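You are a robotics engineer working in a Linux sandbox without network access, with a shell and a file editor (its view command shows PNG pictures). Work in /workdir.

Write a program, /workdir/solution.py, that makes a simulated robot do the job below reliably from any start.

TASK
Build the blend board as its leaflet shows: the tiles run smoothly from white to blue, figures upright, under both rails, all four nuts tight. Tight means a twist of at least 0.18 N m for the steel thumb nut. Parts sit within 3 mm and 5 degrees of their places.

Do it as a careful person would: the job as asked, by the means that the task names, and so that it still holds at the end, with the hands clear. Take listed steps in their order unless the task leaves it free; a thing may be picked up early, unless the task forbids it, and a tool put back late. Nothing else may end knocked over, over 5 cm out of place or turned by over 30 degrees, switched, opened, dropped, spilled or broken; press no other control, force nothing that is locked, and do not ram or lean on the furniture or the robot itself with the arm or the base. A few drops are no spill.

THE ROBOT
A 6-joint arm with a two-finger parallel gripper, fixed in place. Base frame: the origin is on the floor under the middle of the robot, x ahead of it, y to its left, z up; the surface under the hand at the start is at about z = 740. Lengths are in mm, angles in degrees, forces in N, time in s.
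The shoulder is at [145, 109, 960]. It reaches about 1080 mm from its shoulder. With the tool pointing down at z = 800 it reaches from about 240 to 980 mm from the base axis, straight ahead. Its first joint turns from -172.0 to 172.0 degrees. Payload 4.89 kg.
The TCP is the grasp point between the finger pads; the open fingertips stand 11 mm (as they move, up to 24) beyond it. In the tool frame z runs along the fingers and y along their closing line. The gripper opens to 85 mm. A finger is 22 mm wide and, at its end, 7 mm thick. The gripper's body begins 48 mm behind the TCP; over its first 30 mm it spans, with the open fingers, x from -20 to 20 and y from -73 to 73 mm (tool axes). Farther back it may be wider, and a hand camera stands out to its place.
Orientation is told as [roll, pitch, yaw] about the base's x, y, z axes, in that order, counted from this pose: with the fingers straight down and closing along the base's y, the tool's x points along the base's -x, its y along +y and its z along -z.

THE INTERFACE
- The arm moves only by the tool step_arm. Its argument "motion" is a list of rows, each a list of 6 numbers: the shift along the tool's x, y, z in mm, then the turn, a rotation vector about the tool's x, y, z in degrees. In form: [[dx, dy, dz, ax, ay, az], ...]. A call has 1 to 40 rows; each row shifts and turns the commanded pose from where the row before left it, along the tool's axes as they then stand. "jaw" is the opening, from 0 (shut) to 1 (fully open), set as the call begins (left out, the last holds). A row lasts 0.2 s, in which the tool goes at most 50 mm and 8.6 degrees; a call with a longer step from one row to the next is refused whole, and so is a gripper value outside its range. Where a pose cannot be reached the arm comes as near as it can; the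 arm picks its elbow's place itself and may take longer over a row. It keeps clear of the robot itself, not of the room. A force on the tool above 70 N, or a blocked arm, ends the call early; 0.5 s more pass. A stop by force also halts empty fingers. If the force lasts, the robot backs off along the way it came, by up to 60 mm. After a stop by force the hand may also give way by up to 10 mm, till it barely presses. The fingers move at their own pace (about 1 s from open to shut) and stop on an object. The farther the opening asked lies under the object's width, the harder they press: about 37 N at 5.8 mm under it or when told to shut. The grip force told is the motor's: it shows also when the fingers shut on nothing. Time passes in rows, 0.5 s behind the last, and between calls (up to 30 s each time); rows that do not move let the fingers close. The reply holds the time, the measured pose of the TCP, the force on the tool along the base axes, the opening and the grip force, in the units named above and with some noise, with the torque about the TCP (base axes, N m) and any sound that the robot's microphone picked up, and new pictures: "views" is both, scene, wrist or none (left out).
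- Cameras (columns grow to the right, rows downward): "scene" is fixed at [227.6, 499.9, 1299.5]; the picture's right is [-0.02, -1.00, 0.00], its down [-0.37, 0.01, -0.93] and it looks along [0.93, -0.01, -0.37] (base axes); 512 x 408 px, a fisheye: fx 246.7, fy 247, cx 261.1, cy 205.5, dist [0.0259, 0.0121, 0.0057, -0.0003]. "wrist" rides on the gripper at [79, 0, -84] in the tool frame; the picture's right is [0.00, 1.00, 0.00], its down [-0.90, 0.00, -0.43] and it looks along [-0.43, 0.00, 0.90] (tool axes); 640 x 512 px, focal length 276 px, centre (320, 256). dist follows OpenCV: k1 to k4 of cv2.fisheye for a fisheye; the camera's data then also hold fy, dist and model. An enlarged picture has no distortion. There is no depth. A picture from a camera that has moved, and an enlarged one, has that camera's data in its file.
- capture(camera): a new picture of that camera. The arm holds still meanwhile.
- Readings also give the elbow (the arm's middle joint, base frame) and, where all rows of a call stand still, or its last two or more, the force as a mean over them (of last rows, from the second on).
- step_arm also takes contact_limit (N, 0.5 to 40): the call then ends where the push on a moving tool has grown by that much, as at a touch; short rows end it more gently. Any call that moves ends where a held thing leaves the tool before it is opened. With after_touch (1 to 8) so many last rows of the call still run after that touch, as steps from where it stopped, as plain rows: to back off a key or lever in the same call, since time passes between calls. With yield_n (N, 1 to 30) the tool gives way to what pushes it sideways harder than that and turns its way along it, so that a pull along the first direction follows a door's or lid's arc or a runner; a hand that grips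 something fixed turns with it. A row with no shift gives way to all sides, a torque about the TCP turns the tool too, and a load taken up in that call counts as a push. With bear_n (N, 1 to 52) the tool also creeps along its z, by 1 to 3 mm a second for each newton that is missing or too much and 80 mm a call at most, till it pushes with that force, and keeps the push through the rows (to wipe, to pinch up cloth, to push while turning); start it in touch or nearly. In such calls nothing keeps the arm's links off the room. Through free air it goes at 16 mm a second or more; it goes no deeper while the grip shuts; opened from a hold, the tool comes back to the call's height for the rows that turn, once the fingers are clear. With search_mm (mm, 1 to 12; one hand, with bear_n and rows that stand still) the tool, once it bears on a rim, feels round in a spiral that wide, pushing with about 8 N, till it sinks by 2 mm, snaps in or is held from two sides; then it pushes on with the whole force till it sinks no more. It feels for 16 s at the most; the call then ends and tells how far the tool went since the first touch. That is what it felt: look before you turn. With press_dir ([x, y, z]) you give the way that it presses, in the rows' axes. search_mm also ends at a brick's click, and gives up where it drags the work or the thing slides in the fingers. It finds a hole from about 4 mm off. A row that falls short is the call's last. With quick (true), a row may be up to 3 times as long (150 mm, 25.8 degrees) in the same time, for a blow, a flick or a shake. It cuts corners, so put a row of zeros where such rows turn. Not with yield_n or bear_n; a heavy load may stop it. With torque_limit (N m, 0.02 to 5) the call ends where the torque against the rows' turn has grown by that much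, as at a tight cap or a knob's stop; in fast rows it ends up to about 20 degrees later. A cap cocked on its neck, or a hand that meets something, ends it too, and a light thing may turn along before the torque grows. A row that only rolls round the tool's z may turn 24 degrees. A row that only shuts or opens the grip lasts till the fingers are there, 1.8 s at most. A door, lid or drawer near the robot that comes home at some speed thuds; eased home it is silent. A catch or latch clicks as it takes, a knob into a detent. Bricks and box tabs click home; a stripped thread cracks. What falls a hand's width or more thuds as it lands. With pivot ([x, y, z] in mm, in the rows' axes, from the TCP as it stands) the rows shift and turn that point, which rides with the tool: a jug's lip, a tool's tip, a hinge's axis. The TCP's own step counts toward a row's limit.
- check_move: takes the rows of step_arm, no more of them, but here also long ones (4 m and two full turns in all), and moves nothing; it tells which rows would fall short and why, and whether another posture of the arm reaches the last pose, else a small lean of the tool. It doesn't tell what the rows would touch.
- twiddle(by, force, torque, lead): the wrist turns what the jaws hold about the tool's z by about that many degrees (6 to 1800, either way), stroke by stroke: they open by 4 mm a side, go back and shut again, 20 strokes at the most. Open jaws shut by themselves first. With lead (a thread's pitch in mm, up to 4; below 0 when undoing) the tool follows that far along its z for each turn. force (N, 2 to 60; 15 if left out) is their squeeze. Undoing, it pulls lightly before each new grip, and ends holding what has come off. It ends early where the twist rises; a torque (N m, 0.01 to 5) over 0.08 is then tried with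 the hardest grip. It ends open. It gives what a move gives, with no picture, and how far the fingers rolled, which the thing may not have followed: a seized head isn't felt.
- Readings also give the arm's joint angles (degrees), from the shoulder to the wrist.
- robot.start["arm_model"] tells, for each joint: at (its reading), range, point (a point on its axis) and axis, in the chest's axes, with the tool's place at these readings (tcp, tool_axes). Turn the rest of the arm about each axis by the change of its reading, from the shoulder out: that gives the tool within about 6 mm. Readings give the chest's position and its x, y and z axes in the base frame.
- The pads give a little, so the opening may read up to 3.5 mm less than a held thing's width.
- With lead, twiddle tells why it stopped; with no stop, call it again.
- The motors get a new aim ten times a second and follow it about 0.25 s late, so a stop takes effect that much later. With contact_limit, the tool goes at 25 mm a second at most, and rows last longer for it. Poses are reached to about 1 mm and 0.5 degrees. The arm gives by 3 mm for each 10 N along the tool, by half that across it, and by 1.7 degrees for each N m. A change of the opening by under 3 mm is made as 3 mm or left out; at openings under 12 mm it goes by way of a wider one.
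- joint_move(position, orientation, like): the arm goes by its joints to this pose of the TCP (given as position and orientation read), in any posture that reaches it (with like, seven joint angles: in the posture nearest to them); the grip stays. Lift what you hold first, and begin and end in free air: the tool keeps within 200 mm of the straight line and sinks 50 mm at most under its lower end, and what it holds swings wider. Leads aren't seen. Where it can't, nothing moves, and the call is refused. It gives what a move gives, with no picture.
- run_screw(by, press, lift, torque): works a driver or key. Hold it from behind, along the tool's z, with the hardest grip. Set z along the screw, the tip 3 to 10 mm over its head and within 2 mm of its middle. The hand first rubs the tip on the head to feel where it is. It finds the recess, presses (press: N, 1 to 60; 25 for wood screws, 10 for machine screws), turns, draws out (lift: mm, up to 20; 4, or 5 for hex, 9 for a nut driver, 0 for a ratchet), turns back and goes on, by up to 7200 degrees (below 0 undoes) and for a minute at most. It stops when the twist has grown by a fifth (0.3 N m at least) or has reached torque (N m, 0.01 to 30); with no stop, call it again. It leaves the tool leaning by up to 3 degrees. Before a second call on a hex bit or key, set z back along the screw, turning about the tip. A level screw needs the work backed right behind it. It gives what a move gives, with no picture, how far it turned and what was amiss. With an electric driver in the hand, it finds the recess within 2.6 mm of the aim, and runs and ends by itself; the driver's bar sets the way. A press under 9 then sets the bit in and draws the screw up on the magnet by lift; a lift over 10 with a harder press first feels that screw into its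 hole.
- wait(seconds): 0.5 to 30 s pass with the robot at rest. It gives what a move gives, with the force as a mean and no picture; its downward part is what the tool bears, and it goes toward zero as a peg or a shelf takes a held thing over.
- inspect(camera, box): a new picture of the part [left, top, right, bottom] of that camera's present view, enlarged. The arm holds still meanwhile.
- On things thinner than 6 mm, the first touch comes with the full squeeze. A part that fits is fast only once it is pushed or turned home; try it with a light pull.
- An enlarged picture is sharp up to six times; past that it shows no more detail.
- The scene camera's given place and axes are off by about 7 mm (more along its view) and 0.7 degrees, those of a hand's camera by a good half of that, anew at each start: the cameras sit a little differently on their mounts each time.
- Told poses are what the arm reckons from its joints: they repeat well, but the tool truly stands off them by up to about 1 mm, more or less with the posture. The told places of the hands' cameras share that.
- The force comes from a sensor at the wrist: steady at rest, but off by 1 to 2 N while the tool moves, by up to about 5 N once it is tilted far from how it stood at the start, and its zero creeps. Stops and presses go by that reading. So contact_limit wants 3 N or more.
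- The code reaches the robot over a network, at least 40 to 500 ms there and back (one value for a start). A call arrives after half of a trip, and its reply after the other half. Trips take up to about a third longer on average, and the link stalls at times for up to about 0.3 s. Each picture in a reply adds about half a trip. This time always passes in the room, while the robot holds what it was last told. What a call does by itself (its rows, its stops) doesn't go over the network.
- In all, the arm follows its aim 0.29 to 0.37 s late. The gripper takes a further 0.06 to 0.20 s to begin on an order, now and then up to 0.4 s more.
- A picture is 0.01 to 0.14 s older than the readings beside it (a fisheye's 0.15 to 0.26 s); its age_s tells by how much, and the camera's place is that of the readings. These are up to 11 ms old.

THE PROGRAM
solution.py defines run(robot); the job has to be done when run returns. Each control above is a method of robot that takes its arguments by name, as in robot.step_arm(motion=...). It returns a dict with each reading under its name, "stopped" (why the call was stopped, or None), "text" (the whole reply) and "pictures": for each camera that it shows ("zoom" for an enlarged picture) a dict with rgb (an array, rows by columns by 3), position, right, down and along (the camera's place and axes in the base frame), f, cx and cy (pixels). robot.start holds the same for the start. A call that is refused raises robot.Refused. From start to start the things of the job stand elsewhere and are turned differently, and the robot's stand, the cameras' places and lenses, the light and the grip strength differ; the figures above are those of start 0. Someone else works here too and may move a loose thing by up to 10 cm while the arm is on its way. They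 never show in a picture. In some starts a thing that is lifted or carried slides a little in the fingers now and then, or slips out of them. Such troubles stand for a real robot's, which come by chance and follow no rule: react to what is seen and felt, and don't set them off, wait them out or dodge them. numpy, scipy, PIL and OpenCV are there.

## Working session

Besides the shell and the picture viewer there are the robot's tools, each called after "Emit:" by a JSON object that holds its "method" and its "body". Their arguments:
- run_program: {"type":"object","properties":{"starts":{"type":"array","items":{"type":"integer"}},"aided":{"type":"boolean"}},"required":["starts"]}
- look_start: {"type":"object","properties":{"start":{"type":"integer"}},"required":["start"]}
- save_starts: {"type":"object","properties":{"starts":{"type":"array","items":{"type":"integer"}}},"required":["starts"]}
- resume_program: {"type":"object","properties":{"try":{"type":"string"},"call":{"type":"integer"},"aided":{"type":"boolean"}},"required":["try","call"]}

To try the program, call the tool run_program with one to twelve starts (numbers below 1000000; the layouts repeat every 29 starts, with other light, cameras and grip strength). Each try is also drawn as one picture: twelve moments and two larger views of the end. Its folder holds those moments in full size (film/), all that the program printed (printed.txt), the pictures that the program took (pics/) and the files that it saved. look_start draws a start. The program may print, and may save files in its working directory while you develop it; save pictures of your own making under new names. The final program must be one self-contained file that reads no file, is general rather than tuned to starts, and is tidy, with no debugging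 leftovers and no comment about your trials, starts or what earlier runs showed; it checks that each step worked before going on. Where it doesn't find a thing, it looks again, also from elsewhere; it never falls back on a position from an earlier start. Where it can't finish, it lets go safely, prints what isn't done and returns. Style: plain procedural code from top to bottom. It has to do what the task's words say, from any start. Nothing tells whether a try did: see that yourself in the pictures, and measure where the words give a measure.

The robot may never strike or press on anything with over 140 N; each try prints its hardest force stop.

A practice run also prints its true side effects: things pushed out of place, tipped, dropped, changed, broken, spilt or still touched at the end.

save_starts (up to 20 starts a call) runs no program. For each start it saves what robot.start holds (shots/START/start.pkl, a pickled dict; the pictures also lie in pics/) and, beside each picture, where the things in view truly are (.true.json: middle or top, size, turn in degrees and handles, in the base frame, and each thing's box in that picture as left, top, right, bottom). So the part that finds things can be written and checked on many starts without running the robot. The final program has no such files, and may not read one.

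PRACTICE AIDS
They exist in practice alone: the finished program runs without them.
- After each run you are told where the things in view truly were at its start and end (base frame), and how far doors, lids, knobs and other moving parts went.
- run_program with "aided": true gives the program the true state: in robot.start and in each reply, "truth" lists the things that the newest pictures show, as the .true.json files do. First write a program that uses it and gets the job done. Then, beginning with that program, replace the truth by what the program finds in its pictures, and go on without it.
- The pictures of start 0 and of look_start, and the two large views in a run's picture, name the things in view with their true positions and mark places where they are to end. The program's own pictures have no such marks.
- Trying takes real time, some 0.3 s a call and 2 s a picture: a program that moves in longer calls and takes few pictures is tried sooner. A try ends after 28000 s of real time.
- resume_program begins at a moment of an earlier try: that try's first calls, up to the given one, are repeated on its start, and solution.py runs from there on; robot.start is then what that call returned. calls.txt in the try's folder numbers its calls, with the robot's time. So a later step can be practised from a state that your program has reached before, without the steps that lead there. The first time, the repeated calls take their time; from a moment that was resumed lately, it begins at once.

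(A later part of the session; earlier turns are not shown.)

```bash
cd /workdir; cat src/d_see.py src/e_parts.py
```

```text
# ---------------------------------------------------------------- pictures

def as_view(picture, mount):
    """A picture with its camera's told pose and the pose corrected for the mount's error."""
    told = pose_at(*picture["position"])
    axes = np.column_stack([picture["right"], picture["down"], picture["along"]])
    told[:3, :3] = Rotation.from_matrix(axes).as_matrix()
    return SimpleNamespace(rgb=np.asarray(picture["rgb"], np.float32), told=told, camera=told @ mount,
                           f=picture["f"], centre=np.array([picture["cx"], picture["cy"]]) - 0.5)


def pixels_of(view, points):
    local = to_local(view.camera, points)
    return view.centre + view.f * local[..., :2] / np.maximum(local[..., 2:], 1.0)


def colours_at(view, points):
    """The colours at a 2D array of points; NaN outside the picture."""
    pixels = np.clip(pixels_of(view, points), -9, 9999).astype(np.float32)
    return cv2.remap(view.rgb, pixels[..., 0], pixels[..., 1], cv2.INTER_LINEAR,
                     borderMode=cv2.BORDER_CONSTANT, borderValue=(np.nan,) * 3)


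def grid(length, width, cell):
    """Points of a level rectangle about the origin; columns run along x and rows along y."""
    xs, ys = (cell * np.arange(-round(side / 2 / cell), round(side / 2 / cell) + 1)
              for side in (length, width))
    return np.dstack([*np.meshgrid(xs, ys), np.zeros((len(ys), len(xs)))])


def look(job):
    job.wide = as_view(job.robot.capture(camera="wrist")["pictures"]["wrist"], job.mount)
    return job.wide


def look_closely(job, points):
    """An enlarged picture of the part of the hand camera's view that holds these points."""
    aim = SimpleNamespace(camera=job.hand @ job.camera @ job.mount, f=job.wide.f, centre=job.wide.centre)
    full = np.array(job.wide.rgb.shape[1::-1])
    pixels = np.clip(pixels_of(aim, points), 0, full)
    low, high = pixels.min(0), pixels.max(0)
    size = full * np.clip(((high - low) / full).max(), 0.17, 0.95)
    corner = np.clip((low + high - size) / 2, 0, full - size)
    reply = job.robot.inspect(camera="wrist", box=[int(v) for v in np.r_[corner, corner + size]])
    return as_view(reply["pictures"]["zoom"], job.mount)


def around(pose, length, width):
    return to_base(pose, [[x * length / 2, y * width / 2, 0] for x in (-1, 1) for y in (-1, 1)])


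# ---------------------------------------------------------------- fitting outlines

def outline_edges(corners, spacing, inset):
    """Points on the sides of an anticlockwise outline, as rows of place and outward normal."""
    edges = []
    for a, b in zip(np.array(corners, float), np.roll(corners, -1, 0)):
        length = np.linalg.norm(b - a)
        way = (b - a) / length
        count = max(int((length - 2 * inset) / spacing), 1)
        for along in length / 2 + spacing * (np.arange(count) - (count - 1) / 2):
            edges.append([*(a + along * way), 0, way[1], -way[0], 0])
    return np.array(edges)


def box_corners(left, right, bottom, top):
    return [(left, bottom), (right, bottom), (right, top), (left, top)]


def circle_edges(radius, count, x=0.0, inward=False):
    angles = np.arange(count) * 2 * np.pi / count
    out = np.column_stack([np.cos(angles), np.sin(angles), np.zeros(count)])
    return np.hstack([out * radius + [x, 0, 0], -out if inward else out])


def trace(view, pose, edges, tint, span):
    """Finds within span mm of each edge where the tint falls most steeply along its normal.

    Without a tint, any change of colour counts. Gives the edges found and their rays in the camera.
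    """
    pixel = np.linalg.norm(view.camera[:3, 3] - to_base(pose, edges[:, :3]), axis=1).min() / view.f
    offsets = np.linspace(-1, 1, 2 * int(span / pixel * 2 + 5) + 1) * (span + 2 * pixel)
    pitch = offsets[1] - offsets[0]
    lines = edges[:, None, :3] + offsets[:, None] * edges[:, None, 3:]
    aside = np.cross(edges[:, None, 3:], [0, 0, 0.3])
    colours = np.mean([colours_at(view, to_base(pose, lines + k * aside)) for k in (-1, 0, 1)], 0)
    inside = np.isfinite(colours).all((1, 2))
    edges = edges[inside]
    slope = ndimage.gaussian_filter1d(colours[inside], max(0.6 * pixel, 0.12) / pitch, axis=1, order=1)
    fall = (np.linalg.norm(slope, axis=2) if tint is None else -slope @ tint) * pixel / pitch
    best = (fall * (1 - 0.5 * (offsets / offsets[-1]) ** 2))[:, 2:-2].argmax(1) + 2
    before, peak, after = (fall[np.arange(len(best)), best + k] for k in (-1, 0, 1))
    between = (before - after) / np.minimum(2 * (before - 2 * peak + after), -1e-6)
    found = (peak > max(1.5, 0.06 * np.percentile(np.r_[peak, 0], 80))) & (abs(between) < 1)
    points = edges[:, :3] + (offsets[best] + between * pitch)[:, None] * edges[:, 3:]
    rays = to_local(view.camera, to_base(pose, points))
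    return SimpleNamespace(edges=edges[found], rays=rays[found], in_view=len(edges), pixel=pixel)


def misses(traced, camera, pose):
    """How far each traced ray passes outside its edge, in mm."""
    eye = seen_from(pose, camera)
    rays = traced.rays @ eye[:3, :3].T
    hits = eye[:3, 3] + rays * ((traced.edges[:, 2] - eye[2, 3]) / rays[:, 2])[:, None]
    return ((hits - traced.edges[:, :3]) * traced.edges[:, 3:]).sum(1)


def fit_together(sights, guess, tint, spans, freedom):
    """Moves a pose till its edges lie on those of all pictures. Gives it and the edges that agree.

    sights pairs each view with the edges that it shows. freedom tells how far the guess may be
    off in each of its six parts (mm, degrees).
    """
    freedom, change = np.array(freedom, float), np.zeros(6)
    for span in spans:
        traces = [trace(view, guess @ pose_at(*change * freedom), edges, tint, span) for view, edges in sights]
        if sum(len(traced.edges) for traced in traces) < 12:
            return guess, np.zeros((0, 6))

        def errors(trial):
            pose = guess @ pose_at(*trial * freedom)
            miss = np.concatenate([misses(traced, view.camera, pose) / max(0.15 * span, 0.3 * traced.pixel, 0.1)
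                                   for traced, (view, _) in zip(traces, sights)])
            return np.r_[0.5 * np.sign(miss) * np.sqrt(np.log1p(miss ** 2)), trial]

        change = least_squares(errors, change, max_nfev=25).x
    best = guess @ pose_at(*change * freedom)
    return best, np.vstack([traced.edges[abs(misses(traced, view.camera, best)) < max(0.4, 0.8 * traced.pixel)]
                            for traced, (view, _) in zip(traces, sights)])


def fit(view, guess, edges, tint, spans, freedom):
    return fit_together([(view, edges)], guess, tint, spans, freedom)


# ---------------------------------------------------------------- the board and the leaflet

GREY = np.array([0.3, 0.5, 0.2])


def image_of(outlines, length, width, cell):
    """Filled outlines as they would appear on grid(length, width, cell)."""
    rows, columns = grid(length, width, cell).shape[:2]
    fine = np.zeros((rows * 8, columns * 8), np.uint8)
    for outline in outlines:
        corners = (np.array(outline) / cell + [columns / 2, rows / 2]) * 8 - 0.5
        cv2.fillPoly(fine, [np.round(corners).astype(np.int32)], 255)
    return cv2.resize(fine, (columns, rows), interpolation=cv2.INTER_AREA).astype(np.float32)


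def lettering_image(cell):
    return image_of([box_corners(*bar) for bar in LETTER_BARS] + LETTER_OUTLINES, 340, 16, cell)


def lettering_edges():
    outlines = [box_corners(*bar) for bar in LETTER_BARS] + LETTER_OUTLINES[:2]
    edges = np.vstack([outline_edges(outline, 0.7, 0.5) for outline in outlines])
    image = lettering_image(0.25)
    for gap in (0.5, 1.2):
        cells = (edges[:, :2] + gap * edges[:, 3:5]) / 0.25 + np.array(image.shape[::-1]) // 2
        edges = edges[image[tuple(np.round(cells).astype(int).T[::-1])] < 30]
    on_shaft = abs(edges[:, 0]) < 89
    edges = edges[~on_shaft | (np.arange(len(edges)) % 3 == 0)]
    return edges + [0, LETTERING_Y, 0, 0, 0, 0]


LETTERING_EDGES = lettering_edges()


def match_lettering(view, guess, reach, turns, cell):
    """Seeks the board's print within reach mm of a guess. Gives the likeness and the board's pose."""
    template = cv2.GaussianBlur(lettering_image(cell), (0, 0), 1.0)
    points = grid(340 + 2 * reach, 16 + 2 * reach, cell)
    best = (-1.0, guess)
    for turn in turns:
        strip = guess @ pose_at(y=LETTERING_Y, rz=turn)
        grey = colours_at(view, to_base(strip, points)) @ GREY
        grey = np.nan_to_num(grey, nan=255).astype(np.float32)
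        thin = cv2.morphologyEx(grey, cv2.MORPH_TOPHAT, np.ones((int(7 / cell) * 2 + 1,) * 2))
        likeness = cv2.matchTemplate(cv2.GaussianBlur(thin, (0, 0), 1.0), template, cv2.TM_CCOEFF_NORMED)
        strength = cv2.matchTemplate(thin, template / template.sum(), cv2.TM_CCORR)
        _, score, _, (column, row) = cv2.minMaxLoc(likeness * (strength > 8))
        if score > best[0]:
            middle = points[row + template.shape[0] // 2, column + template.shape[1] // 2]
            best = (score, strip @ pose_at(*middle) @ pose_at(y=-LETTERING_Y))
    return best


def fit_board(view, guess, height_doubt):
    return fit(view, guess, LETTERING_EDGES, GREY, (2.0, 1.0, 0.6), (5, 5, height_doubt, 0, 0, 2))


def solve_mount(views, board):
    """The error of the camera's mount and the board's pose that suit all these views at once."""
    traces = []
    for view in views:
        matches = [match_lettering(view, raised(board, z), 16, (-1, 0, 1), 1.0) for z in range(-12, 13, 2)]
        pose, agreeing = fit_board(view, max(matches, key=lambda match: match[0])[1], 5)
        if len(agreeing) > 150:
            traces.append((view, trace(view, pose, agreeing, GREY, 0.5)))

    def errors(trial):
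        mount, pose = pose_at(*trial[:6]), board @ pose_at(*trial[6:])
        return np.concatenate([misses(traced, view.told @ mount, pose) for view, traced in traces])

    def weighed(trial):
        height = board[2, 3] + trial[8] - TABLE_Z - BOARD_THICKNESS
        return np.r_[errors(trial), 1.0 * height, 100 * trial[9], 10 * trial[10]]

    if len(traces) < 5:
        return None
    best = least_squares(weighed, np.zeros(12)).x
    return pose_at(*best[:6]), board @ pose_at(*best[6:]), np.sqrt(np.mean(errors(best) ** 2))


def match_leaflet(view, board):
    """Seeks the leaflet behind the board. Gives the likeness and the pose of the middle of its foot."""
    middle = np.array([52, 72])
    template = 255 - image_of([outline - middle for outline in LEAFLET_PICTURES], 306, 96, 3.0)
    points = grid(800, 96, 3.0) + [*middle, 0]
    best = (-1.0, None)
    for turn in range(-42, 43, 3):
        for behind in range(60, 400, 5):
            foot = board @ pose_at(z=-BOARD_THICKNESS, rz=turn) @ pose_at(y=behind)
            red = colours_at(view, to_base(foot @ pose_at(rx=LEAFLET_SLOPE), points))[..., 0]
            likeness = cv2.matchTemplate(np.nan_to_num(red), template, cv2.TM_CCOEFF_NORMED)[0]
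            if likeness.max() > best[0]:
                best = (likeness.max(), foot @ pose_at(x=3.0 * (likeness.argmax() - len(likeness) // 2)))
    return best


# ---------------------------------------------------------------- the loose parts

BLUE = np.array([-0.6, 0.0, 1.0])
WOOD = np.array([1.0, 0.0, -1.2])
STEEL = [np.array(tint) for tint in ([-0.5, -0.3, 1.3], [0.0, 0.3, 0.7], [-0.8, -0.8, 2.0])]
TILE_EDGES = outline_edges(box_corners(-21.6, 21.6, -26.7, 26.7), 1.0, 3.0) - [0, 0, 0.4, 0, 0, 0]
RAIL_EDGES = outline_edges(box_corners(-198, 198, -13, 13), 2.0, 2.0)
RAIL_HOLES = np.vstack([circle_edges(3.5, 30, x, inward=True) for x in (-STUD_X, STUD_X)])
NUT_HOLE = circle_edges(3.31, 48, inward=True)
NUT_RIM = circle_edges(12.0, 72)
FIGURES = {figure: np.unpackbits(np.frombuffer(bytes.fromhex(dots), np.uint8)).reshape(28, 64)[::-1]
           for figure, dots in FIGURE_DOTS.items()}
ON_TABLE = (5, 5, 0, 0, 0, 5)


def slopes_of(colours):
    """How steeply the colours' logarithms change along x and y, as complex numbers."""
    logs = np.log(colours + 20)
    along, across = (ndimage.gaussian_filter(logs, (0.9, 0.9, 0), order=order)
                     for order in ((0, 1, 0), (1, 0, 0)))
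    return np.nan_to_num(along + 1j * across)


def lines_of(slopes):
    """The directions of the edges in any colour, as complex numbers with doubled angles."""
    return (slopes ** 2).sum(2) / ((abs(slopes) ** 2).sum(2) + 0.02 ** 2)


def agreement(field, edges, cell, turn=0.0, power=1):
    """For each place, how well a field of directions runs against the normals of these edges."""
    spin = np.exp(1j * np.radians(turn))
    places = (edges[:, 0] + 1j * edges[:, 1]) * spin / cell
    half = int(abs(places).max()) + 1
    kernel = np.zeros((2 * half + 1,) * 2, complex)
    index = (np.round(places.imag).astype(int) + half, np.round(places.real).astype(int) + half)
    np.add.at(kernel, index, (-(edges[:, 3] + 1j * edges[:, 4]) * spin) ** power / len(edges))
    return sum(cv2.filter2D(part(field).astype(np.float32), -1, part(kernel).astype(np.float32),
                            borderType=cv2.BORDER_CONSTANT) for part in (np.real, np.imag))


def peaks_of(scores, least, apart):
    tops = np.argwhere((scores == ndimage.maximum_filter(scores, int(2 * apart))) & (scores > least))
    return sorted(map(tuple, tops), key=lambda top: -scores[top])


def tile_guesses(colours, cell):
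    slope = slopes_of(colours) @ BLUE
    turns = np.arange(0, 180, 4)
    scores = np.array([agreement(slope / (abs(slope) + 0.01), TILE_EDGES, cell, turn) for turn in turns])
    return [(top, turns[scores[:, top[0], top[1]].argmax()], scores.max(0)[top])
            for top in peaks_of(scores.max(0), 0.5, 20 / cell)]


def nut_guesses(colours, cell):
    slopes = slopes_of(colours)
    hole = np.max([agreement(slopes @ tint / (abs(slopes @ tint) + 0.03), NUT_HOLE, cell) for tint in STEEL], 0)
    scores = np.minimum(hole, agreement(lines_of(slopes), NUT_RIM, cell, power=2))
    return [(top, 0.0, scores[top]) for top in peaks_of(scores, 0.45, 10 / cell)]


def rail_guesses(colours, cell):
    """Strips of wood, each with its length for a score."""
    logs = np.log(ndimage.gaussian_filter(colours, (1, 1, 0)) + 10)
    warmth = np.nan_to_num(logs[..., 0] - (logs[..., 1] + logs[..., 2]) / 2, nan=-1)
    size = int(45 / cell)
    warmer = cv2.morphologyEx(warmth, cv2.MORPH_TOPHAT, cv2.getStructuringElement(cv2.MORPH_ELLIPSE, (size, size)))
    usual = np.median(warmth[warmth > -1]) if (warmth > -1).any() else 0.0
    wood = ndimage.binary_opening((warmer > 0.12) & (warmth > usual + 0.12), iterations=int(4 / cell))
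    labels, count = ndimage.label(wood)
    guesses = []
    for label in range(1, count + 1):
        (column, row), sides, turn = cv2.minAreaRect(np.argwhere(labels == label)[:, ::-1].astype(np.float32))
        if abs(max(sides) * cell - 400) < 60 and 9 < min(sides) * cell < 44:
            guesses.append(((round(row), round(column)), turn + 90 * (sides[1] > sides[0]), max(sides) * cell))
    return guesses


def guesses_in(view, kind, area, length, width, cell):
    """Rough poses of things that look like this kind of part, on a level area at their top's height."""
    points = grid(length, width, cell)
    finder = {"tile": tile_guesses, "nut": nut_guesses, "rail": rail_guesses}[kind]
    return [(area @ pose_at(*points[top], rz=turn), score)
            for top, turn, score in finder(colours_at(view, to_base(area, points)), cell)]


def read_figure(view, pose):
    """Gives the likeness of the best figure, that figure, and the pose in which it stands upright."""
    readings = []
    for turn in (0, 180):
        upright = pose @ pose_at(rz=turn)
        red = colours_at(view, to_base(upright, grid(24, 13, FIGURE_CELL) + [0, 2, 0.7]))[..., 0]
        red = cv2.GaussianBlur(np.log(np.nan_to_num(red) + 10), (0, 0), 0.8)
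        for figure, dots in FIGURES.items():
            ink = cv2.morphologyEx(red, cv2.MORPH_TOPHAT if figure > 50 else cv2.MORPH_BLACKHAT, np.ones((11, 11)))
            template = cv2.GaussianBlur(dots.astype(np.float32), (0, 0), 1.0)
            readings.append((cv2.matchTemplate(ink, template, cv2.TM_CCOEFF_NORMED).max(), figure, upright))
    return max(readings, key=lambda reading: reading[0])


def fit_nut(view, guess, freedom):
    """Fits a nut by its hole. Its bright top mirrors the room, so several tints are tried."""
    fits = [fit(view, guess, NUT_HOLE, tint, (2.5, 1.2, 0.6, 0.4), (*freedom[:5], 0)) for tint in (*STEEL, None)]
    return max(fits, key=lambda fitted: len(fitted[1]))


def examine(view, kind, guess, freedom=ON_TABLE):
    """The part at a guessed pose with its exact pose, or None if the picture shows no such part there."""
    figure = None
    if kind == "tile":
        pose, agreeing = fit(view, guess, TILE_EDGES, BLUE, (3.0, 1.5, 0.8), freedom)
        likeness, figure, pose = read_figure(view, pose)
        good = likeness > 0.78 and len(agreeing) > 0.4 * len(TILE_EDGES)
    elif kind == "nut":
        pose, agreeing = fit_nut(view, guess, freedom)
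        good = len(agreeing) > 0.7 * len(NUT_HOLE)
    else:
        pose, _ = fit(view, guess, RAIL_EDGES, WOOD, (8.0, 3.0), freedom)
        pose, agreeing = fit(view, pose, RAIL_HOLES, GREY, (4.0, 2.0, 1.0), (5, 5, 2, 0, 0, 1))
        good = len(agreeing) > 0.7 * len(RAIL_HOLES)
    part = SimpleNamespace(kind=kind, pose=pose, figure=figure, fallen=False, eye=view.camera[:3, 3])
    return part if good else None


def part_near(view, kind, pose, reach):
    """The part of this kind that lies within reach mm of a pose, however it is turned, or None."""
    length, width, _ = SIZE[kind]
    margin, cell, least = {"tile": (50, 0.8, 0.6), "nut": (20, 0.5, 0.5), "rail": (120, 2.0, 0)}[kind]
    for guess, score in guesses_in(view, kind, levelled(pose), length + 2 * reach + margin,
                                   width + 2 * reach + margin, cell):
        part = score > least and distance(guess, pose) < reach and examine(view, kind, guess)
        if part:
            part.score = score  #D
            return part
    return None


def crossing(first, second):
    """Where a part is, from two sightings: the point where their lines meet, and by how much they miss."""
    ways = np.column_stack([part.pose[:3, 3] - part.eye for part in (first, second)])
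    along = np.linalg.lstsq(ways * [1, -1], second.eye - first.eye, rcond=None)[0]
    points = [first.eye, second.eye] + (ways * along).T
    return points[1], np.linalg.norm(points[1] - points[0])
```

```bash
cd /workdir; cat src/f_clear.py src/g_survey.py src/g_z_fallen.py
```

```text
# ---------------------------------------------------------------- keeping clear

def tip_length(opening):
    """How far the fingertips stand beyond the TCP: they swing on links of 57 mm."""
    return np.sqrt(57.0 ** 2 - (opening / 2 - 5) ** 2) - 33.1


def block(spacing, *spans):
    axes = [np.linspace(low, high, int((high - low) / spacing) + 2) for low, high in spans]
    return np.stack(np.meshgrid(*axes), -1).reshape(-1, 3)


def hand_points(opening):
    """Points that fill the fingers, the gripper's body and the camera."""
    tip, inner = -tip_length(opening), opening / 2
    finger = np.vstack([block(6, (-11, 11), (inner, inner + 8), (tip, tip + 4)),
                        block(7, (-11, 11), (inner, inner + 12.5), (tip + 8, tip + 30)),
                        block(8, (-14, 14), (inner, inner + 18), (tip + 30, tip + 44)),
                        block(10, (-20, 20), (inner, inner + 31), (tip + 44, 78))])
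    return np.vstack([finger, finger * [1, -1, 1], block(20, (-42, 62), (-50, 50), (70, 240)),
                      block(12, (-104, -40), (-24, 24), (72, 125))])


def part_points(kind):
    length, width, height = SIZE[kind]
    return block(11, (-length / 2, length / 2), (-width / 2, width / 2), (-height, 0))


def moving_points(job):
    """The hand with what it holds."""
    if not job.held:
        return hand_points(85.0)
    return np.vstack([hand_points(job.width), to_base(job.held.grip, part_points(job.held.kind))])


def clearance(job, points, but=None):
    """The least distance of these points from the board, its studs, the loose parts and the leaflet."""
    boxes = [(part.pose, SIZE[part.kind]) for part in job.loose + job.built if part is not but]
    boxes += [(job.board @ pose_at(y=-7), (400, 130, 60)), (raised(job.board, RIB_HEIGHT), (336, 64, 60))]
    boxes += [(job.board @ pose_at(x, y, STUD_HEIGHT), (12, 12, 60)) for x, y in STUDS]
    gaps = []
    for top, size in boxes:
        outside = abs(to_local(top, points) + [0, 0, size[2] / 2]) - np.array(size) / 2
        gaps.append(np.linalg.norm(np.maximum(outside, 0), axis=1).min())
    if job.leaflet is not None:
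        local = to_local(job.leaflet @ pose_at(rx=LEAFLET_SLOPE), points)
        outside = np.column_stack([abs(local[:, 0]) - LEAFLET_SIZE[0] / 2 - 4, local[:, 2] - 3,
                                   points[:, 2] - TABLE_Z - LEAFLET_SIZE[2]])
        gaps.append(np.linalg.norm(np.maximum(outside, 0), axis=1).min())
    return min(gaps)


def room_for(job, hand, opening, but=None):
    """The room round the hand and the arm's wrist in a low pose. Room among the pots counts for little."""
    points = hand_points(opening)
    wrist = to_base(wrist_joint(job, hand), block(25, (-35, 35), (-50, job.arm.offset + 50), (-55, -40)))
    bulky = np.vstack([to_base(hand, points[points[:, 2] > 60]), wrist])
    points = to_base(hand, points)
    if points[:, 2].min() < job.table or bulky[:, 2].min() < job.table + 12:
        return 0.0
    room = min(clearance(job, points, but), clearance(job, bulky, but) - 3)
    low = bulky[bulky[:, 2] < job.table + POTS_HEIGHT]
    return min(room, 1 + room / 10) if (to_local(job.board, low)[:, 0] > POTS_X).any() else room


def drawn_in(job, hand):
    """This pose, or one just so much nearer to the shoulder that the arm reaches it."""
    inward = (job.arm.shoulder - hand[:3, 3])[:2]
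    for _ in range(100):
        if posture(job, hand)[2] > 6:
            break
        hand = pose_at(*3 * inward / np.linalg.norm(inward)) @ hand
    return hand


def travel(job, goal, **options):
    """Goes up, across and down to a pose, on the shortest of some ways that is clear of all things."""
    points, ways = moving_points(job), []
    frame = job.board if job.leaflet is None else job.leaflet
    for limit in (1000, 0, -60, -120, -180, -240, -300):
        for height in (45, 60, 90) if job.held else (90,):
            ends = [drawn_in(job, raised(hand, max(0, TABLE_Z + height - to_base(hand, points)[:, 2].min())))
                    for hand in (job.aim, goal)]
            detour = [pose_at(*frame[:3, 1] * min(0, limit - seen_from(frame, end)[1, 3])) @ end for end in ends]
            way = [ends[0], *detour, ends[1]]
            path = path_through(job, way, 20)
            gap = min(clearance(job, to_base(hand, points)) for hand in path)
            ways.append((gap + min(0, min(posture(job, hand)[2] for hand in path)), way))
            if ways[-1][0] > 14:
                break
        if ways[-1][0] > 14:
            break
    gap, way = max(ways, key=lambda way: round(way[0]))
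    if gap <= 14: D("tight travel", gap)  #D
    move(job, *way, goal, pace=25 if job.held else 40, **options)


# ---------------------------------------------------------------- looking round

def new_job(robot):
    job = SimpleNamespace(robot=robot, arm=arm_measures(robot.start), mount=np.eye(4), board=None,
                          leaflet=None, loose=[], built=[], held=None, lost=None, missed=[], shunned=[])
    note(job, robot.start)
    job.aim = job.hand
    job.wide = as_view(robot.start["pictures"]["wrist"], job.mount)
    job.camera = seen_from(job.hand, job.wide.told)
    return job


def vantage(job, point, aside, height):
    """A pose from which the camera, at this height over the table, sees a point clear of the fingers."""
    outward = heading(point - job.arm.shoulder) + aside
    for lean in (10, 0, 18, 26, 34, -10, 42):
        hand = pose_at(rz=outward) @ pose_at(ry=-lean)
        eye = to_base(pose_at(point[0], point[1], TABLE_Z, rz=outward),
                      [-height * np.tan(np.radians(lean + 8)), 0, height])
        hand[:3, 3] = eye - to_base(hand, job.camera[:3, 3])
        if reachable(job, hand, spare=20):
            return hand
    return None


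def look_from_above(job, point, aside=0.0, height=400.0):
    hand = vantage(job, point, aside, height)
    if hand is not None and job.board is None:
        move(job, hand, rest=2)
    elif hand is not None:
        travel(job, hand, rest=2)
    if not job.held and job.width < 83:
        step(job, still(3), opening=85)
    return look(job)


def find_board(job):
    """Looks over the table till the board's print shows."""
    for aside in (0, 25, -25):
        for way in (0, -30, 30, -60, 60):
            middle = pose_at(*job.arm.shoulder[:2], TABLE_Z + BOARD_THICKNESS, rz=way) @ pose_at(x=700)
            view = look_from_above(job, middle[:3, 3], aside)
            _, board = match_lettering(view, middle, 330, range(0, 360, 2), 2.5)
            likeness, board = match_lettering(view, board, 12, np.arange(-2, 2.1, 0.5), 1.5)
            if likeness > 0.7:
                set_board(job, board)
                return True
    return False


def calibrate(job):
    """Finds how the camera truly sits on the hand, by seeing the board's print from all sides."""
    places = [(0, -110, 150, 25, 0, 90), (0, 10, 150, 0, 0, 90), (-60, -10, 120, 0, 22, 60),
              (-80, -30, 80, 0, 0, 0), (0, -100, 140, 0, 0, -50), (-20, -30, 110, 0, 0, 0),
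              (60, -10, 120, 0, -22, 120), (80, -30, 80, 0, 0, 180), (0, -100, 140, 0, 0, 230),
              (20, -30, 110, 0, 0, 180)]
    views = [job.wide]
    for *place, yaw in places:
        hand = job.board @ pose_at(*place) @ pose_at(rz=yaw)
        if reachable(job, hand) and clearance(job, to_base(hand, moving_points(job))) > 20:
            travel(job, hand, rest=3)
            views.append(look(job))
    solved = solve_mount(views, job.board)
    if solved is None or solved[2] > 0.6:
        return False
    job.mount, job.board = solved[0], levelled(solved[1])
    job.table = job.board[2, 3] - BOARD_THICKNESS - PRINT_HEIGHT
    D("mount", parts_of(job.mount), "board", parts_of(job.board), solved[2], len(views))  #D
    return True


def find_leaflet(job):
    for x, aside, least in ((60, 0, 0.72), (160, 0, 0.72), (60, 25, 0.72), (60, -25, 0.72), (60, 0, 0.6)):
        view = look_from_above(job, to_base(job.board, [x, 120, 0]), aside)
        likeness, foot = match_leaflet(view, job.board)
        D("leaflet", likeness, parts_of(seen_from(job.board, foot))[[0, 1, 5]])  #D
        if likeness > least:
            job.leaflet = foot
            return True
    return False


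def check_board(job):
    """Measures the board anew by a word and the arrow. Tells whether it was near its old place."""
    view = look(job)
    guess = match_lettering(view, job.board, 12, np.arange(-3, 3.1, 0.5), 1.0)[1]
    fits = [fit_board(view, start, 0.5) for start in (job.board, guess)]
    pose, agreeing = max(fits, key=lambda fitted: len(fitted[1]))
    D(" board", parts_of(seen_from(job.board, pose))[[0, 1, 2, 5]], (abs(agreeing[:, 3]) > 0.3).sum(), (abs(agreeing[:, 0]) < 89).sum())  #D
    good = (abs(agreeing[:, 3]) > 0.3).sum() > 120 and (abs(agreeing[:, 0]) < 89).sum() > 30
    if good:
        set_board(job, pose)
    return good


def refine_board(job):
    """Corrects the board's pose a little by whatever the camera sees of its print."""
    pose, agreeing = fit(look(job), job.board, LETTERING_EDGES, GREY, (1.2, 0.6), (0.15, 0.5, 0.1, 0, 0, 0.07))
    D(" refine", parts_of(seen_from(job.board, pose))[[0, 1, 2, 5]], len(agreeing))  #D
    if len(agreeing) > 70:
        set_board(job, pose)
    return len(agreeing) > 70


def set_board(job, pose):
    job.board = pose
    for part in job.built:
        part.pose = pose @ pose_at(*part.place.at)


def remember(job, part):
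    """Notes a loose part, in place of any that was thought to lie there or to bear its figure."""
    for other in job.loose:
        same_figure = part.figure and part.figure == other.figure
        if same_figure or other.kind == part.kind and close_to(other.pose, part.pose, 15, 360):
            forget(job, other)
    job.loose.append(part)


def forget(job, part):
    job.loose = [other for other in job.loose if other is not part]
    job.built = [other for other in job.built if other is not part]


def lose(job, part, fallen):
    """Notes that a part must be found anew. One that is missed twice in a place may not be lying flat."""
    forget(job, part)
    part.fallen = fallen or any(distance(part.pose, pose) < 25 for pose in job.missed)
    job.missed.append(part.pose)
    job.lost = part


def at_height(part, z):
    """Where a sighted part would be if its top were at this height."""
    way = part.pose[:3, 3] - part.eye
    return pose_at(*way * (z - part.pose[2, 3]) / way[2]) @ part.pose


def over_board(job, pose):
    x, y, _ = to_local(job.board, pose[:3, 3])
    return abs(x) < 200 and -72 < y < 58


def is_known(job, sighting):
    """Tells whether a sighting is of a known part, or of a stud's collar, which looks like a nut."""
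    poses = [part.pose for part in job.built + job.loose if part.kind == sighting.kind]
    if sighting.kind == "nut":
        poses += [job.board @ pose_at(x, y, z) for x, y in STUDS for z in range(0, 43, 7)]
    return any(distance(at_height(sighting, pose[2, 3]), pose) < 12 for pose in poses)


def scan(job, point, aside=0.0):
    """Looks down on a place and notes the loose parts that lie flat round it."""
    view = look_from_above(job, point, aside)
    for kind, length, width, cell, least in (("rail", 800, 620, 2.0, 0), ("tile", 520, 520, 1.5, 0.68),
                                             ("nut", 520, 520, 1.0, 0.58)):
        area = pose_at(point[0], point[1], job.table + SIZE[kind][2], rz=heading(job.board[:3, 0]))
        for guess, score in guesses_in(view, kind, area, length, width, cell):
            if score < least or is_known(job, SimpleNamespace(kind=kind, pose=guess, eye=view.camera[:3, 3])):
                continue
            if kind == "rail":
                part = examine(view, kind, guess)
            else:
                part = part_near(look_closely(job, around(guess, 90, 90)), kind, guess, 10)
            D(" scan", kind, score, to_local(job.board, guess[:3, 3])[:2], part and part.figure, bool(part))  #D
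            if part:
                on_board = at_height(part, job.table + BOARD_THICKNESS + SIZE[kind][2])
                part.pose = on_board if over_board(job, on_board) else at_height(part, job.table + SIZE[kind][2])
                remember(job, part)


def missing(job, kind, figure=None):
    """Tells whether fewer parts of this kind, or with this figure, are known than are needed."""
    needed, known = (sum(item.kind == kind and figure in (None, item.figure) for item in items)
                     for items in (PLACES, job.loose + job.built))
    return known < needed


def survey(job, aside=0.0):
    """Looks all round the board, till no part is missing."""
    for x, y in ((-300, 120), (0, 120), (300, 120), (300, -230), (0, -230), (-300, -230)):
        if any(missing(job, kind) for kind in SIZE):
            scan(job, to_base(job.board, [x, y, 0]), aside)


# ---------------------------------------------------------------- finding a fallen part

def sunk(edges, depth):
    return edges - [0, 0, depth, 0, 0, 0]


# The top and the underside of a part: each face's outline, and the edges within it.
FACES = {"tile": [(TILE_EDGES[::2], []), (sunk(TILE_EDGES[::2], 17.2), [])],
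         "nut": [(circle_edges(12.0, 48), [NUT_HOLE]),
                 (sunk(circle_edges(12.7, 48), 9.2), [sunk(NUT_HOLE[::2], 15), sunk(circle_edges(7.4, 36), 15)])]}


def watch(job, start, end):
    """Keeps a picture of the table along a way, to tell later what has changed there."""
    point = (start[:3, 3] + end[:3, 3]) / 2
    point -= 50 * pose_at(rz=heading(point - job.arm.shoulder))[:3, 0]
    job.watched = SimpleNamespace(point=point, view=look_from_above(job, point, height=520))


def lying_at(job, sighting):
    """About where the middle of a sighted thing is, if it lies on the board or else on the table."""
    on_board = at_height(sighting, job.table + BOARD_THICKNESS + 20)
    return on_board if over_board(job, on_board) else at_height(sighting, job.table + 12)


def changed_places(job, lost):
    """Where a lost part may lie: what looks different since the kept picture, and the place where it was lost."""
    now = look_from_above(job, job.watched.point, height=520)
    points = to_base(pose_at(*job.watched.point[:2], job.table + 10), grid(1000, 1000, 2.0))
    old, new = (ndimage.gaussian_filter(np.log(colours_at(view, points) + 30), (0.7, 0.7, 0))
                for view in (job.watched.view, now))
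    new -= np.nanmedian(new - old, axis=(0, 1))
    beyond = np.maximum(new - ndimage.maximum_filter(old, (5, 5, 1)), ndimage.minimum_filter(old, (5, 5, 1)) - new)
    length = SIZE[lost.kind][0]
    change = ndimage.gaussian_filter((np.nan_to_num(beyond).max(2) - 0.05).clip(0, 0.2), length / 6)
    sightings = [(min(change[top], 0.12), SimpleNamespace(pose=pose_at(*points[top]), eye=now.camera[:3, 3]))
                 for top in peaks_of(change, 0.01, length / 3)]
    sightings.append((0.03, SimpleNamespace(pose=pose_at(*lost.pose[:3, 3]), eye=raised(lost.pose, 100)[:3, 3])))
    places = [(strength, lying_at(job, sighting)) for strength, sighting in sightings]
    places.sort(key=lambda item: distance(item[1], lost.pose) - 2000 * item[0])
    D(" changed", [[c, *to_local(job.board, p[:3, 3])[:2]] for c, p in places[:4]])  #D
    return [place for _, place in places]


def views_round(job, place, size):
    """Close, slanting pictures of a place from as many sides as the arm can look."""
    views, outward = [], heading(place[:3, 3] - job.arm.shoulder)
    for aside in (-150, -90, -30, 30, 90, 150, 60, -60, 0):
        if len(views) == 6:
            break
        side = pose_at(*place[:3, 3], rz=outward + aside)
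        for slant, lean in ((42, 10), (42, 25), (42, 40), (25, 0), (55, 50), (10, -10)):
            hand = side @ pose_at(ry=-lean)
            hand[:3, 3] = to_base(side @ pose_at(ry=-slant), [0, 0, 280]) - hand[:3, :3] @ job.camera[:3, 3]
            if reachable(job, hand, 15) and clearance(job, to_base(hand, moving_points(job))) > 25:
                travel(job, hand, rest=3)
                views.append(look_closely(job, to_base(place, block(size, *[(-size / 2, size / 2)] * 3))))
                break
    return views


def edges_shown(kind, pose, view):
    """The edges that a view shows of a tile or nut in any pose; None if it sees the faces too slantingly."""
    eye = to_local(pose, view.camera[:3, 3])
    eye /= np.linalg.norm(eye)
    if abs(eye[2]) < 0.25:
        return None
    (outline, marks), (far_outline, _) = FACES[kind][::1 if eye[2] > 0 else -1]
    return np.vstack([outline, *marks, far_outline[far_outline[:, 3:] @ eye > 0.15]])


def flattened(edges, pose, screen, eye):
    """Edges of a part as they appear from the eye on the plane of a screen."""
    eye = to_local(screen, eye)
    ends = []
    for points in (edges[:, :3], edges[:, :3] + np.cross(edges[:, 3:], [0, 0, 1])):
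        rays = to_local(screen, to_base(pose, points)) - eye
        ends.append(eye - rays * eye[2] / rays[:, 2:])
    normals = np.cross(ends[1] - ends[0], [0, 0, 1])
    return np.hstack([ends[0], normals / np.linalg.norm(normals, axis=1, keepdims=True)])


def attitudes(kind):
    """Turns that come near every way in which a tile's outline or a nut can lie."""
    for tilt in range(0, 91 if kind == "tile" else 181, 15):
        for way in np.linspace(0, 360, max(1, round(24 * np.sin(np.radians(tilt)))), endpoint=False):
            for yaw in range(0, 180, 10) if kind == "tile" else (0,):
                yield pose_at(rz=way) @ pose_at(ry=tilt) @ pose_at(rz=yaw)


def likely_poses(views, kind, place, others):
    """The poses near a place, but not at these other parts, in which a tile or nut suits the views best."""
    cell, size, middle = (2.0, 170, 9.0) if kind == "tile" else (1.2, 110, 7.5)
    points = to_base(place, block(cell, (-30, 30), (-30, 30), (-24, 30)))
    for other in others:
        points = points[np.linalg.norm(points - to_base(other.pose, [0, 0, -middle]), axis=1) > 10]
    screens = []
    for view in views:
        screen = np.c_[view.camera[:, :3], place[:, 3]]
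        lines = lines_of(slopes_of(colours_at(view, to_base(screen, grid(size, size, cell)))))
        spots = flattened(np.c_[points, np.ones((len(points), 3))], np.eye(4), screen, view.camera[:3, 3])
        columns, rows = np.round(spots[:, :2] / cell + len(lines) // 2).astype(int).clip(0, len(lines) - 1).T
        screens.append((view, screen, lines, rows * len(lines) + columns))
    found = []
    for attitude in attitudes(kind):
        lying = attitude @ pose_at(z=middle)
        pose, total, count = pose_at(*place[:3, 3]) @ lying, np.zeros(len(points), np.float32), 1
        for view, screen, lines, cells in screens:
            edges = edges_shown(kind, pose, view)
            if edges is not None:
                total += agreement(lines, flattened(edges, pose, screen, view.camera[:3, 3]), cell, power=2).take(cells)
                count += 1
        found.append((total.max() / count, pose_at(*points[total.argmax()]) @ lying))
    return [pose for _, pose in sorted(found, key=lambda item: -item[0])[:8]]


def fallen_tile(views, pose):
    """The tile whose outline has this pose. One of its faces must show a figure, or else be the plain underside."""
    faces = [pose, pose @ pose_at(z=-SIZE["tile"][2], ry=180)]
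    sights = [(view, face) for view in views for face in faces if to_local(face, view.camera[:3, 3])[2] > 40]
    likeness, figure, upright = max((read_figure(*sight) for sight in sights), key=lambda reading: reading[0])
    if likeness > 0.7:
        return SimpleNamespace(kind="tile", pose=upright, figure=figure, fallen=True)
    spreads = [np.nanstd(np.log(colours_at(view, to_base(face, grid(36, 46, 2.0))) @ GREY + 20))
               for view, face in sights]
    D(" figure", likeness, figure, np.median(spreads))  #D
    if np.median(spreads) < 0.12:
        return SimpleNamespace(kind="tile", pose=max(faces, key=lean_of), figure=None, fallen=True)
    return None


def fallen_part(views, kind, place, others):
    """The tile or nut that lies near a place, however it has fallen, or None."""
    fits, freedom = [], (5, 5, 5, 10, 10, 10 if kind == "tile" else 0)
    for guess in likely_poses(views, kind, place, others) if views else ():
        sights = [(view, edges_shown(kind, guess, view)) for view in views]
        sights = [(view, edges) for view, edges in sights if edges is not None]
        if len(sights) > 1:
            pose, agreeing = fit_together(sights, guess, None, (3.0, 2.0, 1.5, 1.5), freedom)
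            fits.append((len(agreeing) / (sum(len(edges) for _, edges in sights) + 250), pose))
    share, pose = max(fits, key=lambda fitted: fitted[0], default=(0, None))
    D(" fallen", len(views), share, share and lean_of(pose))  #D
    if share < 0.3:
        return None
    if lean_of(pose) < 4:
        pose = levelled(pose)
    if kind == "tile":
        return fallen_tile(views, pose)
    return SimpleNamespace(kind=kind, pose=pose, figure=None, fallen=True)


def fallen_rail(job, place):
    """The rail that lies near a place, however it has fallen, by its ends as seen from two places; or None."""
    area = pose_at(*place[:2, 3], job.table + 35, rz=heading(place[:3, 0]))
    outward = pose_at(rz=heading(place[:3, 3] - job.arm.shoulder))[:3, 0]
    sightings = []
    for ahead in (30, -30, -90, -150):
        view = look_from_above(job, place[:3, 3] + ahead * outward, height=450)
        strips = [SimpleNamespace(kind="rail", pose=guess, length=length, eye=view.camera[:3, 3])
                  for guess, length in guesses_in(view, "rail", area, 800, 620, 2.0)]
        strips = [strip for strip in strips if not is_known(job, strip)]
        if strips:
            strip = min(strips, key=lambda strip: distance(strip.pose, place))
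            half = np.sign(strip.pose[:3, 0] @ area[:3, 0]) * strip.length / 2
            sightings.append([SimpleNamespace(pose=strip.pose @ pose_at(x=x), eye=strip.eye) for x in (-half, half)])
    if len(sightings) < 2:
        return None
    (start, _), (end, _) = map(crossing, sightings[0], sightings[-1])
    length = np.linalg.norm(end - start)
    slope = np.degrees(np.arcsin((end - start)[2] / length))
    pose = pose_at(*(start + end) / 2, rz=heading(end - start)) @ pose_at(z=SIZE["rail"][2] / 2, ry=-slope)
    D(" fallen rail", len(sightings), length, slope, to_local(job.board, (start + end) / 2))  #D
    part = SimpleNamespace(kind="rail", pose=pose, figure=None, fallen=True)
    return part if abs(length - SIZE["rail"][0]) < 25 else None


def study(job, lost):
    """Looks from several sides at the places where a lost part may have come to lie."""
    if lost.kind == "rail":
        return fallen_rail(job, lost.pose)
    others = [part for part in job.loose + job.built if part.kind == lost.kind]
    for place in changed_places(job, lost)[:5]:
        part = fallen_part(views_round(job, place, 90 if lost.kind == "tile" else 70), lost.kind, place, others)
        if part and part.figure in (None, lost.figure):
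            part.figure = lost.figure
            return part
    return None


def find_lost(job):
    lost, job.lost = job.lost, None
    if not lost.fallen:
        scan(job, lost.pose[:3, 3])
    part = missing(job, lost.kind, lost.figure) and study(job, lost)
    if part:
        remember(job, part)
    for aside in (0, 40, -40):
        if missing(job, lost.kind, lost.figure):
            scan(job, lost.pose[:3, 3], aside)
```

```bash
cd /workdir; cat src/h_pick.py; ls; ls tries 2>/dev/null | tail -20; cat dev/lg.sh
```

```text
# ---------------------------------------------------------------- taking and putting down

def grasp_of(kind, width, floor, yaw, pitch=0, roll=0, along=0, depth=5.0):
    """A way to grip a part, with the lowest corner of the fingertips floor mm over its underside.

    Only a square grip suits the board. The others reach farther, or into tighter places; their
    detours tell how often the part must then be put down, in the pose rest, and gripped anew.
    """
    tip, (_, across, height) = tip_length(width), SIZE[kind]
    hand = pose_at(x=along, rz=yaw) @ pose_at(rx=roll) @ pose_at(ry=pitch) @ pose_at(z=tip - depth)
    corners = [[x, y * (width / 2 + 8), -tip] for x in (-11, 11) for y in (-1, 1)]
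    hand = raised(hand, floor - height - to_base(hand, corners)[:, 2].min())
    square = pitch == 0 and along == 0 and width == across and (kind == "nut" or yaw % 180 == 0)
    askew = 0 if kind == "nut" else abs(wrapped(4 * yaw)) / 4
    return SimpleNamespace(hand=hand, width=width, along=along, detours=int(not square), rest=pose_at(z=height),
                           cost=60 * (not square) + 0.4 * abs(pitch) + 2.5 * abs(roll) + abs(along) / 5 + 2 * askew)


def turning_grasp(kind, width, yaw, pitch):
    """A way to grip a part that lies upside down, so as to stand it on its edge."""
    length, across, height = SIZE[kind]
    grasp = grasp_of(kind, width, 2.0, yaw, pitch, depth=7.0)
    grasp.hand = pose_at(z=-height, ry=180) @ grasp.hand
    standing = pose_at(ry=pitch - 90 * np.sign(pitch)) @ np.linalg.inv(grasp.hand)
    shift = [0, 0, (length + across - width) / 2] - to_base(standing, [0, 0, -height / 2])
    grasp.rest, grasp.detours, grasp.cost = pose_at(*shift) @ standing, 2, grasp.cost + 200
    return grasp


PITCHES = (0, 8, -8, 16, -16, 24, -24, 32, -32, 40, -38, 46, 52, 56)
TILE_SIDES = [(90 * side, SIZE["tile"][1 - side % 2]) for side in range(4)]
GRASPS = {
    "tile": [grasp_of("tile", width, 3.0 if pitch else 6.5, yaw + askew, pitch)
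             for yaw, width in TILE_SIDES for askew in (0, 9, -9) for pitch in PITCHES]
    + [turning_grasp("tile", width, yaw, pitch) for yaw, width in TILE_SIDES for pitch in (52, -38)],
    "nut": [grasp_of("nut", SIZE["nut"][1], 3.0, yaw, pitch) for yaw in range(0, 360, 12) for pitch in PITCHES]
    + [turning_grasp("nut", SIZE["nut"][1], yaw, pitch) for yaw in range(0, 360, 12) for pitch in (52, -38)],
    "rail": [grasp_of("rail", SIZE["rail"][1], 1.5 if roll else 2.0, yaw, pitch, roll, along)
             for yaw in (0, 180) for roll in (0, 2, -2, 4, -4, 6, -6, 8, -8, 10, -10)
             for along, pitch in ((0, 0), (0, 16), (0, -16), (0, 32), (60, 0), (-60, 0), (120, 0), (-120, 0))]}


def hover_over(job, hand, height):
    return drawn_in(job, raised(hand, height))


def just_over(part, hand):
    """The pose from which the fingers go down round a part."""
    return backed(hand, 42 if part.fallen else 24)


def best_grasp(job, part, shunned=()):
    """The plainest grip on a part that the arm reaches with room for the hand, or None."""
    best, least = None, np.inf
    for grasp in sorted(GRASPS[part.kind], key=lambda grasp: grasp.cost):
        hand = part.pose @ grasp.hand
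        cost = grasp.cost + 0.6 * lean_of(hand)
        if cost > least or lean_of(hand) > 58 or any(close_to(hand, other, 15, 25) for other in shunned):
            continue
        if reachable(job, hand) and reachable(job, just_over(part, hand)):
            room = room_for(job, hand, grasp.width + 5, but=part)
            cost += abs(posture(job, hand)[1]) / 30 + 100 / max(room - 0.7, 0.1) ** 0.8
            if room > 1 and cost < least:
                best, least = grasp, cost
                job.gap = room  #D
    return best


def look_before_taking(job, part, grasp):
    """Measures a part's pose from over its grip: a rail by its two holes, a small part from two places."""
    length, width, height = SIZE[part.kind]
    sightings = []
    for ahead, above in ((-50, 170),) if part.kind == "rail" else ((30, 90), (0, 45)):
        hand = hover_over(job, part.pose @ pose_at(x=-grasp.along) @ grasp.hand @ pose_at(x=ahead), above)
        if sightings:
            move(job, hand, rest=2)
        else:
            travel(job, hand, rest=2, opening=85)
        view = look(job) if part.kind == "rail" else look_closely(job, around(part.pose, length + 36, width + 36))
        seen = part_near(view, part.kind, part.pose, 18)
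        if not seen or seen.figure != part.figure:
            lose(job, part, fallen=False)
            raise Setback(f"the {part.kind} is not where it was")
        back = heading(part.pose[:3, 0]) - heading(seen.pose[:3, 0])
        part.pose = seen.pose @ pose_at(rz={"tile": 0, "rail": 180 * round(back / 180), "nut": back}[part.kind])
        sightings.append(seen)
    if len(sightings) == 2:
        point, miss = crossing(*sightings)
        D(" sight", [s.score for s in sightings], "dz", point[2] - job.table - height, "miss", miss)  #D
        if miss < 2 and point[2] > job.table + height + 4:
            part.pose[:3, 3] = point


def drag(job, part):
    """Slides a part that is hemmed in toward free room, with the shut fingertips on its top."""
    points = to_base(part.pose, part_points(part.kind))
    middle = points.mean(0)
    upper = points[points[:, 2] > points[:, 2].min() + 5]
    way = max((pose_at(rz=turn)[:3, 0] for turn in range(0, 360, 15)),
              key=lambda way: sum(clearance(job, upper + reach * way, but=part) for reach in (5, 15, 25)))
    top = pose_at(*middle[:2], points[:, 2].max(), rz=heading(middle - job.arm.shoulder))
    hands = [top @ pose_at(ry=-lean) @ pose_at(z=tip_length(0), rz=yaw)
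             for lean in (0, 15, 30) for yaw in (0, 45, -45, 90, -90)]
    for hand in hands:
        poses = [raised(hand, 15), hand, pose_at(*25 * way) @ hand]
        if all(reachable(job, pose) and room_for(job, pose, 0, but=part) > 1 for pose in poses):
            travel(job, poses[0], opening=0, rest=6)
            if not move(job, raised(hand, -10), pace=1, contact_limit=3):
                move(job, pose_at(*25 * way) @ job.aim, pace=2, bear_n=6)
            D(" drag", to_local(job.board, job.board[:3, 3] + way), parts_of(seen_from(hand, job.hand)), job.force)  #D
            move(job, raised(job.aim, 20), pace=8)
            return


def choose_grasp(job, part):
    """The grip for a part, after a fresh look at it."""
    for _ in range(3):
        grasp, planned = best_grasp(job, part, job.shunned), part.pose
        if grasp is None:
            if part.fallen:
                drag(job, part)
            job.shunned = []
            lose(job, part, fallen=True)
            raise Setback(f"there is no room to grip the {part.kind}")
        D("take", part.kind, part.figure, to_local(job.board, part.pose[:3, 3]), "tilt", lean_of(part.pose), "lean", lean_of(grasp.hand), lean_of(part.pose @ grasp.hand), "w", grasp.width, "det", grasp.detours, "gap", job.gap, posture(job, part.pose @ grasp.hand)[1:])  #D
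        if not part.fallen:
            look_before_taking(job, part, grasp)
        if close_to(planned, part.pose, 4, 3):
            break
    return grasp


def reach_down(job, part, hand):
    """Lowers the open fingers round a part. A rail is so thin that they feel for what it lies on."""
    if part.kind != "rail":
        move(job, hand, pace=2, contact_limit=4, rest=1)
        return close_to(hand, job.hand, 3.5, 3)
    if not move(job, raised(hand, 4), pace=2, contact_limit=4):
        return False
    if not move(job, raised(hand, -6), pace=0.6, contact_limit=3, rest=1):
        floor = to_local(part.pose, to_base(job.hand, hand_points(job.width)))[:, 2].min()
        D(" floor", floor + SIZE["rail"][2], job.force)  #D
        part.pose = raised(part.pose, floor + SIZE["rail"][2])
        hand = raised(job.hand, 2.0)
    return move(job, hand, rest=1)


def squared(grip, kind):
    """A part's pose in the hand once the pads have centred it and turned its sides flat to them."""
    grip = grip.copy()
    if kind == "nut":
        across = np.array([0, 1, 0]) - grip[1, 2] * grip[:3, 2]
    else:
        across = max((sign * grip[:3, axis] for axis in (0, 1) for sign in (1, -1)), key=lambda way: way[1])
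    grip[:3, :3] = Rotation.from_rotvec(np.cross(across, [0, 1, 0])).as_matrix() @ grip[:3, :3]
    grip[1, 3] = 0
    return grip


def shut_on(job, part, grasp):
    """Shuts the fingers and tells whether they hold the part."""
    part.detours = 1 if part.kind == "rail" and part.fallen else grasp.detours
    part.rest = grasp.rest
    for width in (grasp.width, SIZE["rail"][2]) if part.kind == "rail" and part.fallen else (grasp.width,):
        step(job, still(5), opening=width - 8)
        D(" shut", job.width)  #D
        if abs(job.width - width) < 3.5:
            part.width, part.grip = width, squared(seen_from(job.hand, part.pose), part.kind)
            if width < grasp.width:
                # This rail stands on its edge. Put down aslant, it sinks flat as the fingers open.
                part.grip = part.grip @ pose_at(z=-8, rx=35)
            forget(job, part)
            job.held, job.shunned = part, []
            return True
    return False


def take(job, part):
    """Grips a part and lifts it a little."""
    grasp = choose_grasp(job, part)
    hand = part.pose @ grasp.hand
    opening = grasp.width + np.clip(3 + room_for(job, hand, grasp.width + 5, but=part), 5, 10)
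    if part.fallen:
        travel(job, just_over(part, hand), opening=opening, rest=3)
    else:
        move(job, hover_over(job, hand, 45), just_over(part, hand), opening=opening, rest=3)
    if not (reach_down(job, part, hand) and shut_on(job, part, grasp)):
        D(" missed", parts_of(seen_from(hand, job.hand)), job.force)  #D
        job.shunned.append(hand)
        lose(job, part, part.fallen)
        step(job, still(3), opening=opening)
        move(job, just_over(part, hand), pace=10)
        raise Setback(f"the fingers did not get round the {part.kind}")
    if not move(job, just_over(part, hand), pace=5, contact_limit=15):
        lose(job, part, fallen=True)
        release(job)
        raise Setback(f"the {part.kind} is caught")


def release(job):
    opening, job.held = job.held.width + 10, None
    step(job, still(4), opening=opening)
    move(job, backed(job.aim, 18), drawn_in(job, backed(job.aim, 45)), pace=12, rest=2)


def free_spots(job):
    """The held part as it would lie on the table before the board, where it can be gripped better."""
    held, spots = job.held, []
    outline = to_base(held.rest, part_points(held.kind))
    yaw = lean_and_yaw(job.hand)[1] - lean_and_yaw(hand_for(job, held.rest))[1] - heading(job.board[:3, 0])
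    turns = (0, 15, -15, 30, -30, 60, -60, 90, -90, 135, -135, 180)
    if held.kind == "rail":
        yaw, turns = 180 * round(yaw / 180), (0, 8, -8, 16, -16)
    for x in range(-240, 241, 30):
        for y in range(-300, -109, 15):
            spot = job.board @ pose_at(x, y, job.table - job.board[2, 3], rz=yaw)
            room = clearance(job, to_base(spot, outline))
            if room > 10 and abs(x) + SIZE[held.kind][0] / 2 < 270:
                spots.append((distance(spot, job.hand) / 30 - min(room, 55), spot))
    for _, spot in sorted(spots, key=lambda item: item[0]):
        for turned in (spot @ pose_at(rz=turn) for turn in turns):
            part = SimpleNamespace(kind=held.kind, figure=held.figure, pose=turned @ held.rest,
                                   fallen=held.detours > 1)
            hand = hand_for(job, part.pose)
            if (reachable(job, hand, 30) and room_for(job, hand, held.width + 10) > 10
                    and clearance(job, to_base(turned, outline)) > 10):
                grasp = best_grasp(job, part)
                if grasp and grasp.detours < max(held.detours, 1):
                    yield part


def lower_to(job, pose):
    """Lowers the held part gently. Tells whether it has got about as far as this pose."""
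    hand = hand_for(job, pose)
    travel(job, raised(hand, 24))
    if move(job, raised(hand, 6), pace=4, contact_limit=4):
        move(job, raised(hand, -1), pace=1, contact_limit=4, rest=1)
    D(" put down", to_local(job.board, pose[:3, 3])[:2], lean_of(hand), job.hand[2, 3] - hand[2, 3], job.force)  #D
    return close_to(hand, job.hand, 10, 4)


def put_down(job):
    """Leaves the held part on a free spot of the table, or else where it was taken."""
    tried = []
    for part in free_spots(job):
        if any(distance(part.pose, pose) < 70 for pose in tried):
            continue
        tried.append(part.pose)
        if lower_to(job, part.pose):
            if part.fallen:
                lose(job, part, fallen=True)
            else:
                remember(job, part)
            release(job)
            return
    lower_to(job, job.held.pose)
    lose(job, job.held, fallen=True)
    release(job)
    raise Setback("there is no free spot on the table")


def seek(job, place, near):
    """A loose part that suits a place. One that has gone astray is looked for, and taken, before the others."""
    def suiting():
        return [part for part in job.loose if (part.kind, part.figure) == (place.kind, place.figure)]

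    if job.lost:
        find_lost(job)
    for aside in (0, 30, -30):
        if not suiting():
            survey(job, aside)
    if not suiting():
        raise Setback(f"no {place.kind} for it is to be seen")
    return min(suiting(), key=lambda part: (not part.fallen, not over_board(job, part.pose), distance(part.pose, near)))


def fetch(job, place):
    """Ends with the part for a place in the hand, in a grip that suits the board."""
    near = job.board @ pose_at(*place.at)
    for _ in range(4):
        part = seek(job, place, near)
        watch(job, part.pose, job.board @ pose_at(*place.at))
        take(job, part)
        if not job.held.detours:
            return
        put_down(job)
        near = job.hand
    raise Setback(f"the {place.kind} cannot be gripped squarely")
__pycache__
dev
pics
runs
shots
solution.py
src
start0
#!/bin/bash
# lg.sh run from to
awk -F/ -v a=$2 -v b=$3 '$1>=a && $1<=b' /workdir/runs/$1/log.txt | sed 's/\(fallen [0-9] \[[0-9.]* [0-9.]*\)[^]]*\] \(\[[0-9]* [0-9]*\).*/\1 \2/' | cut -c1-150
```

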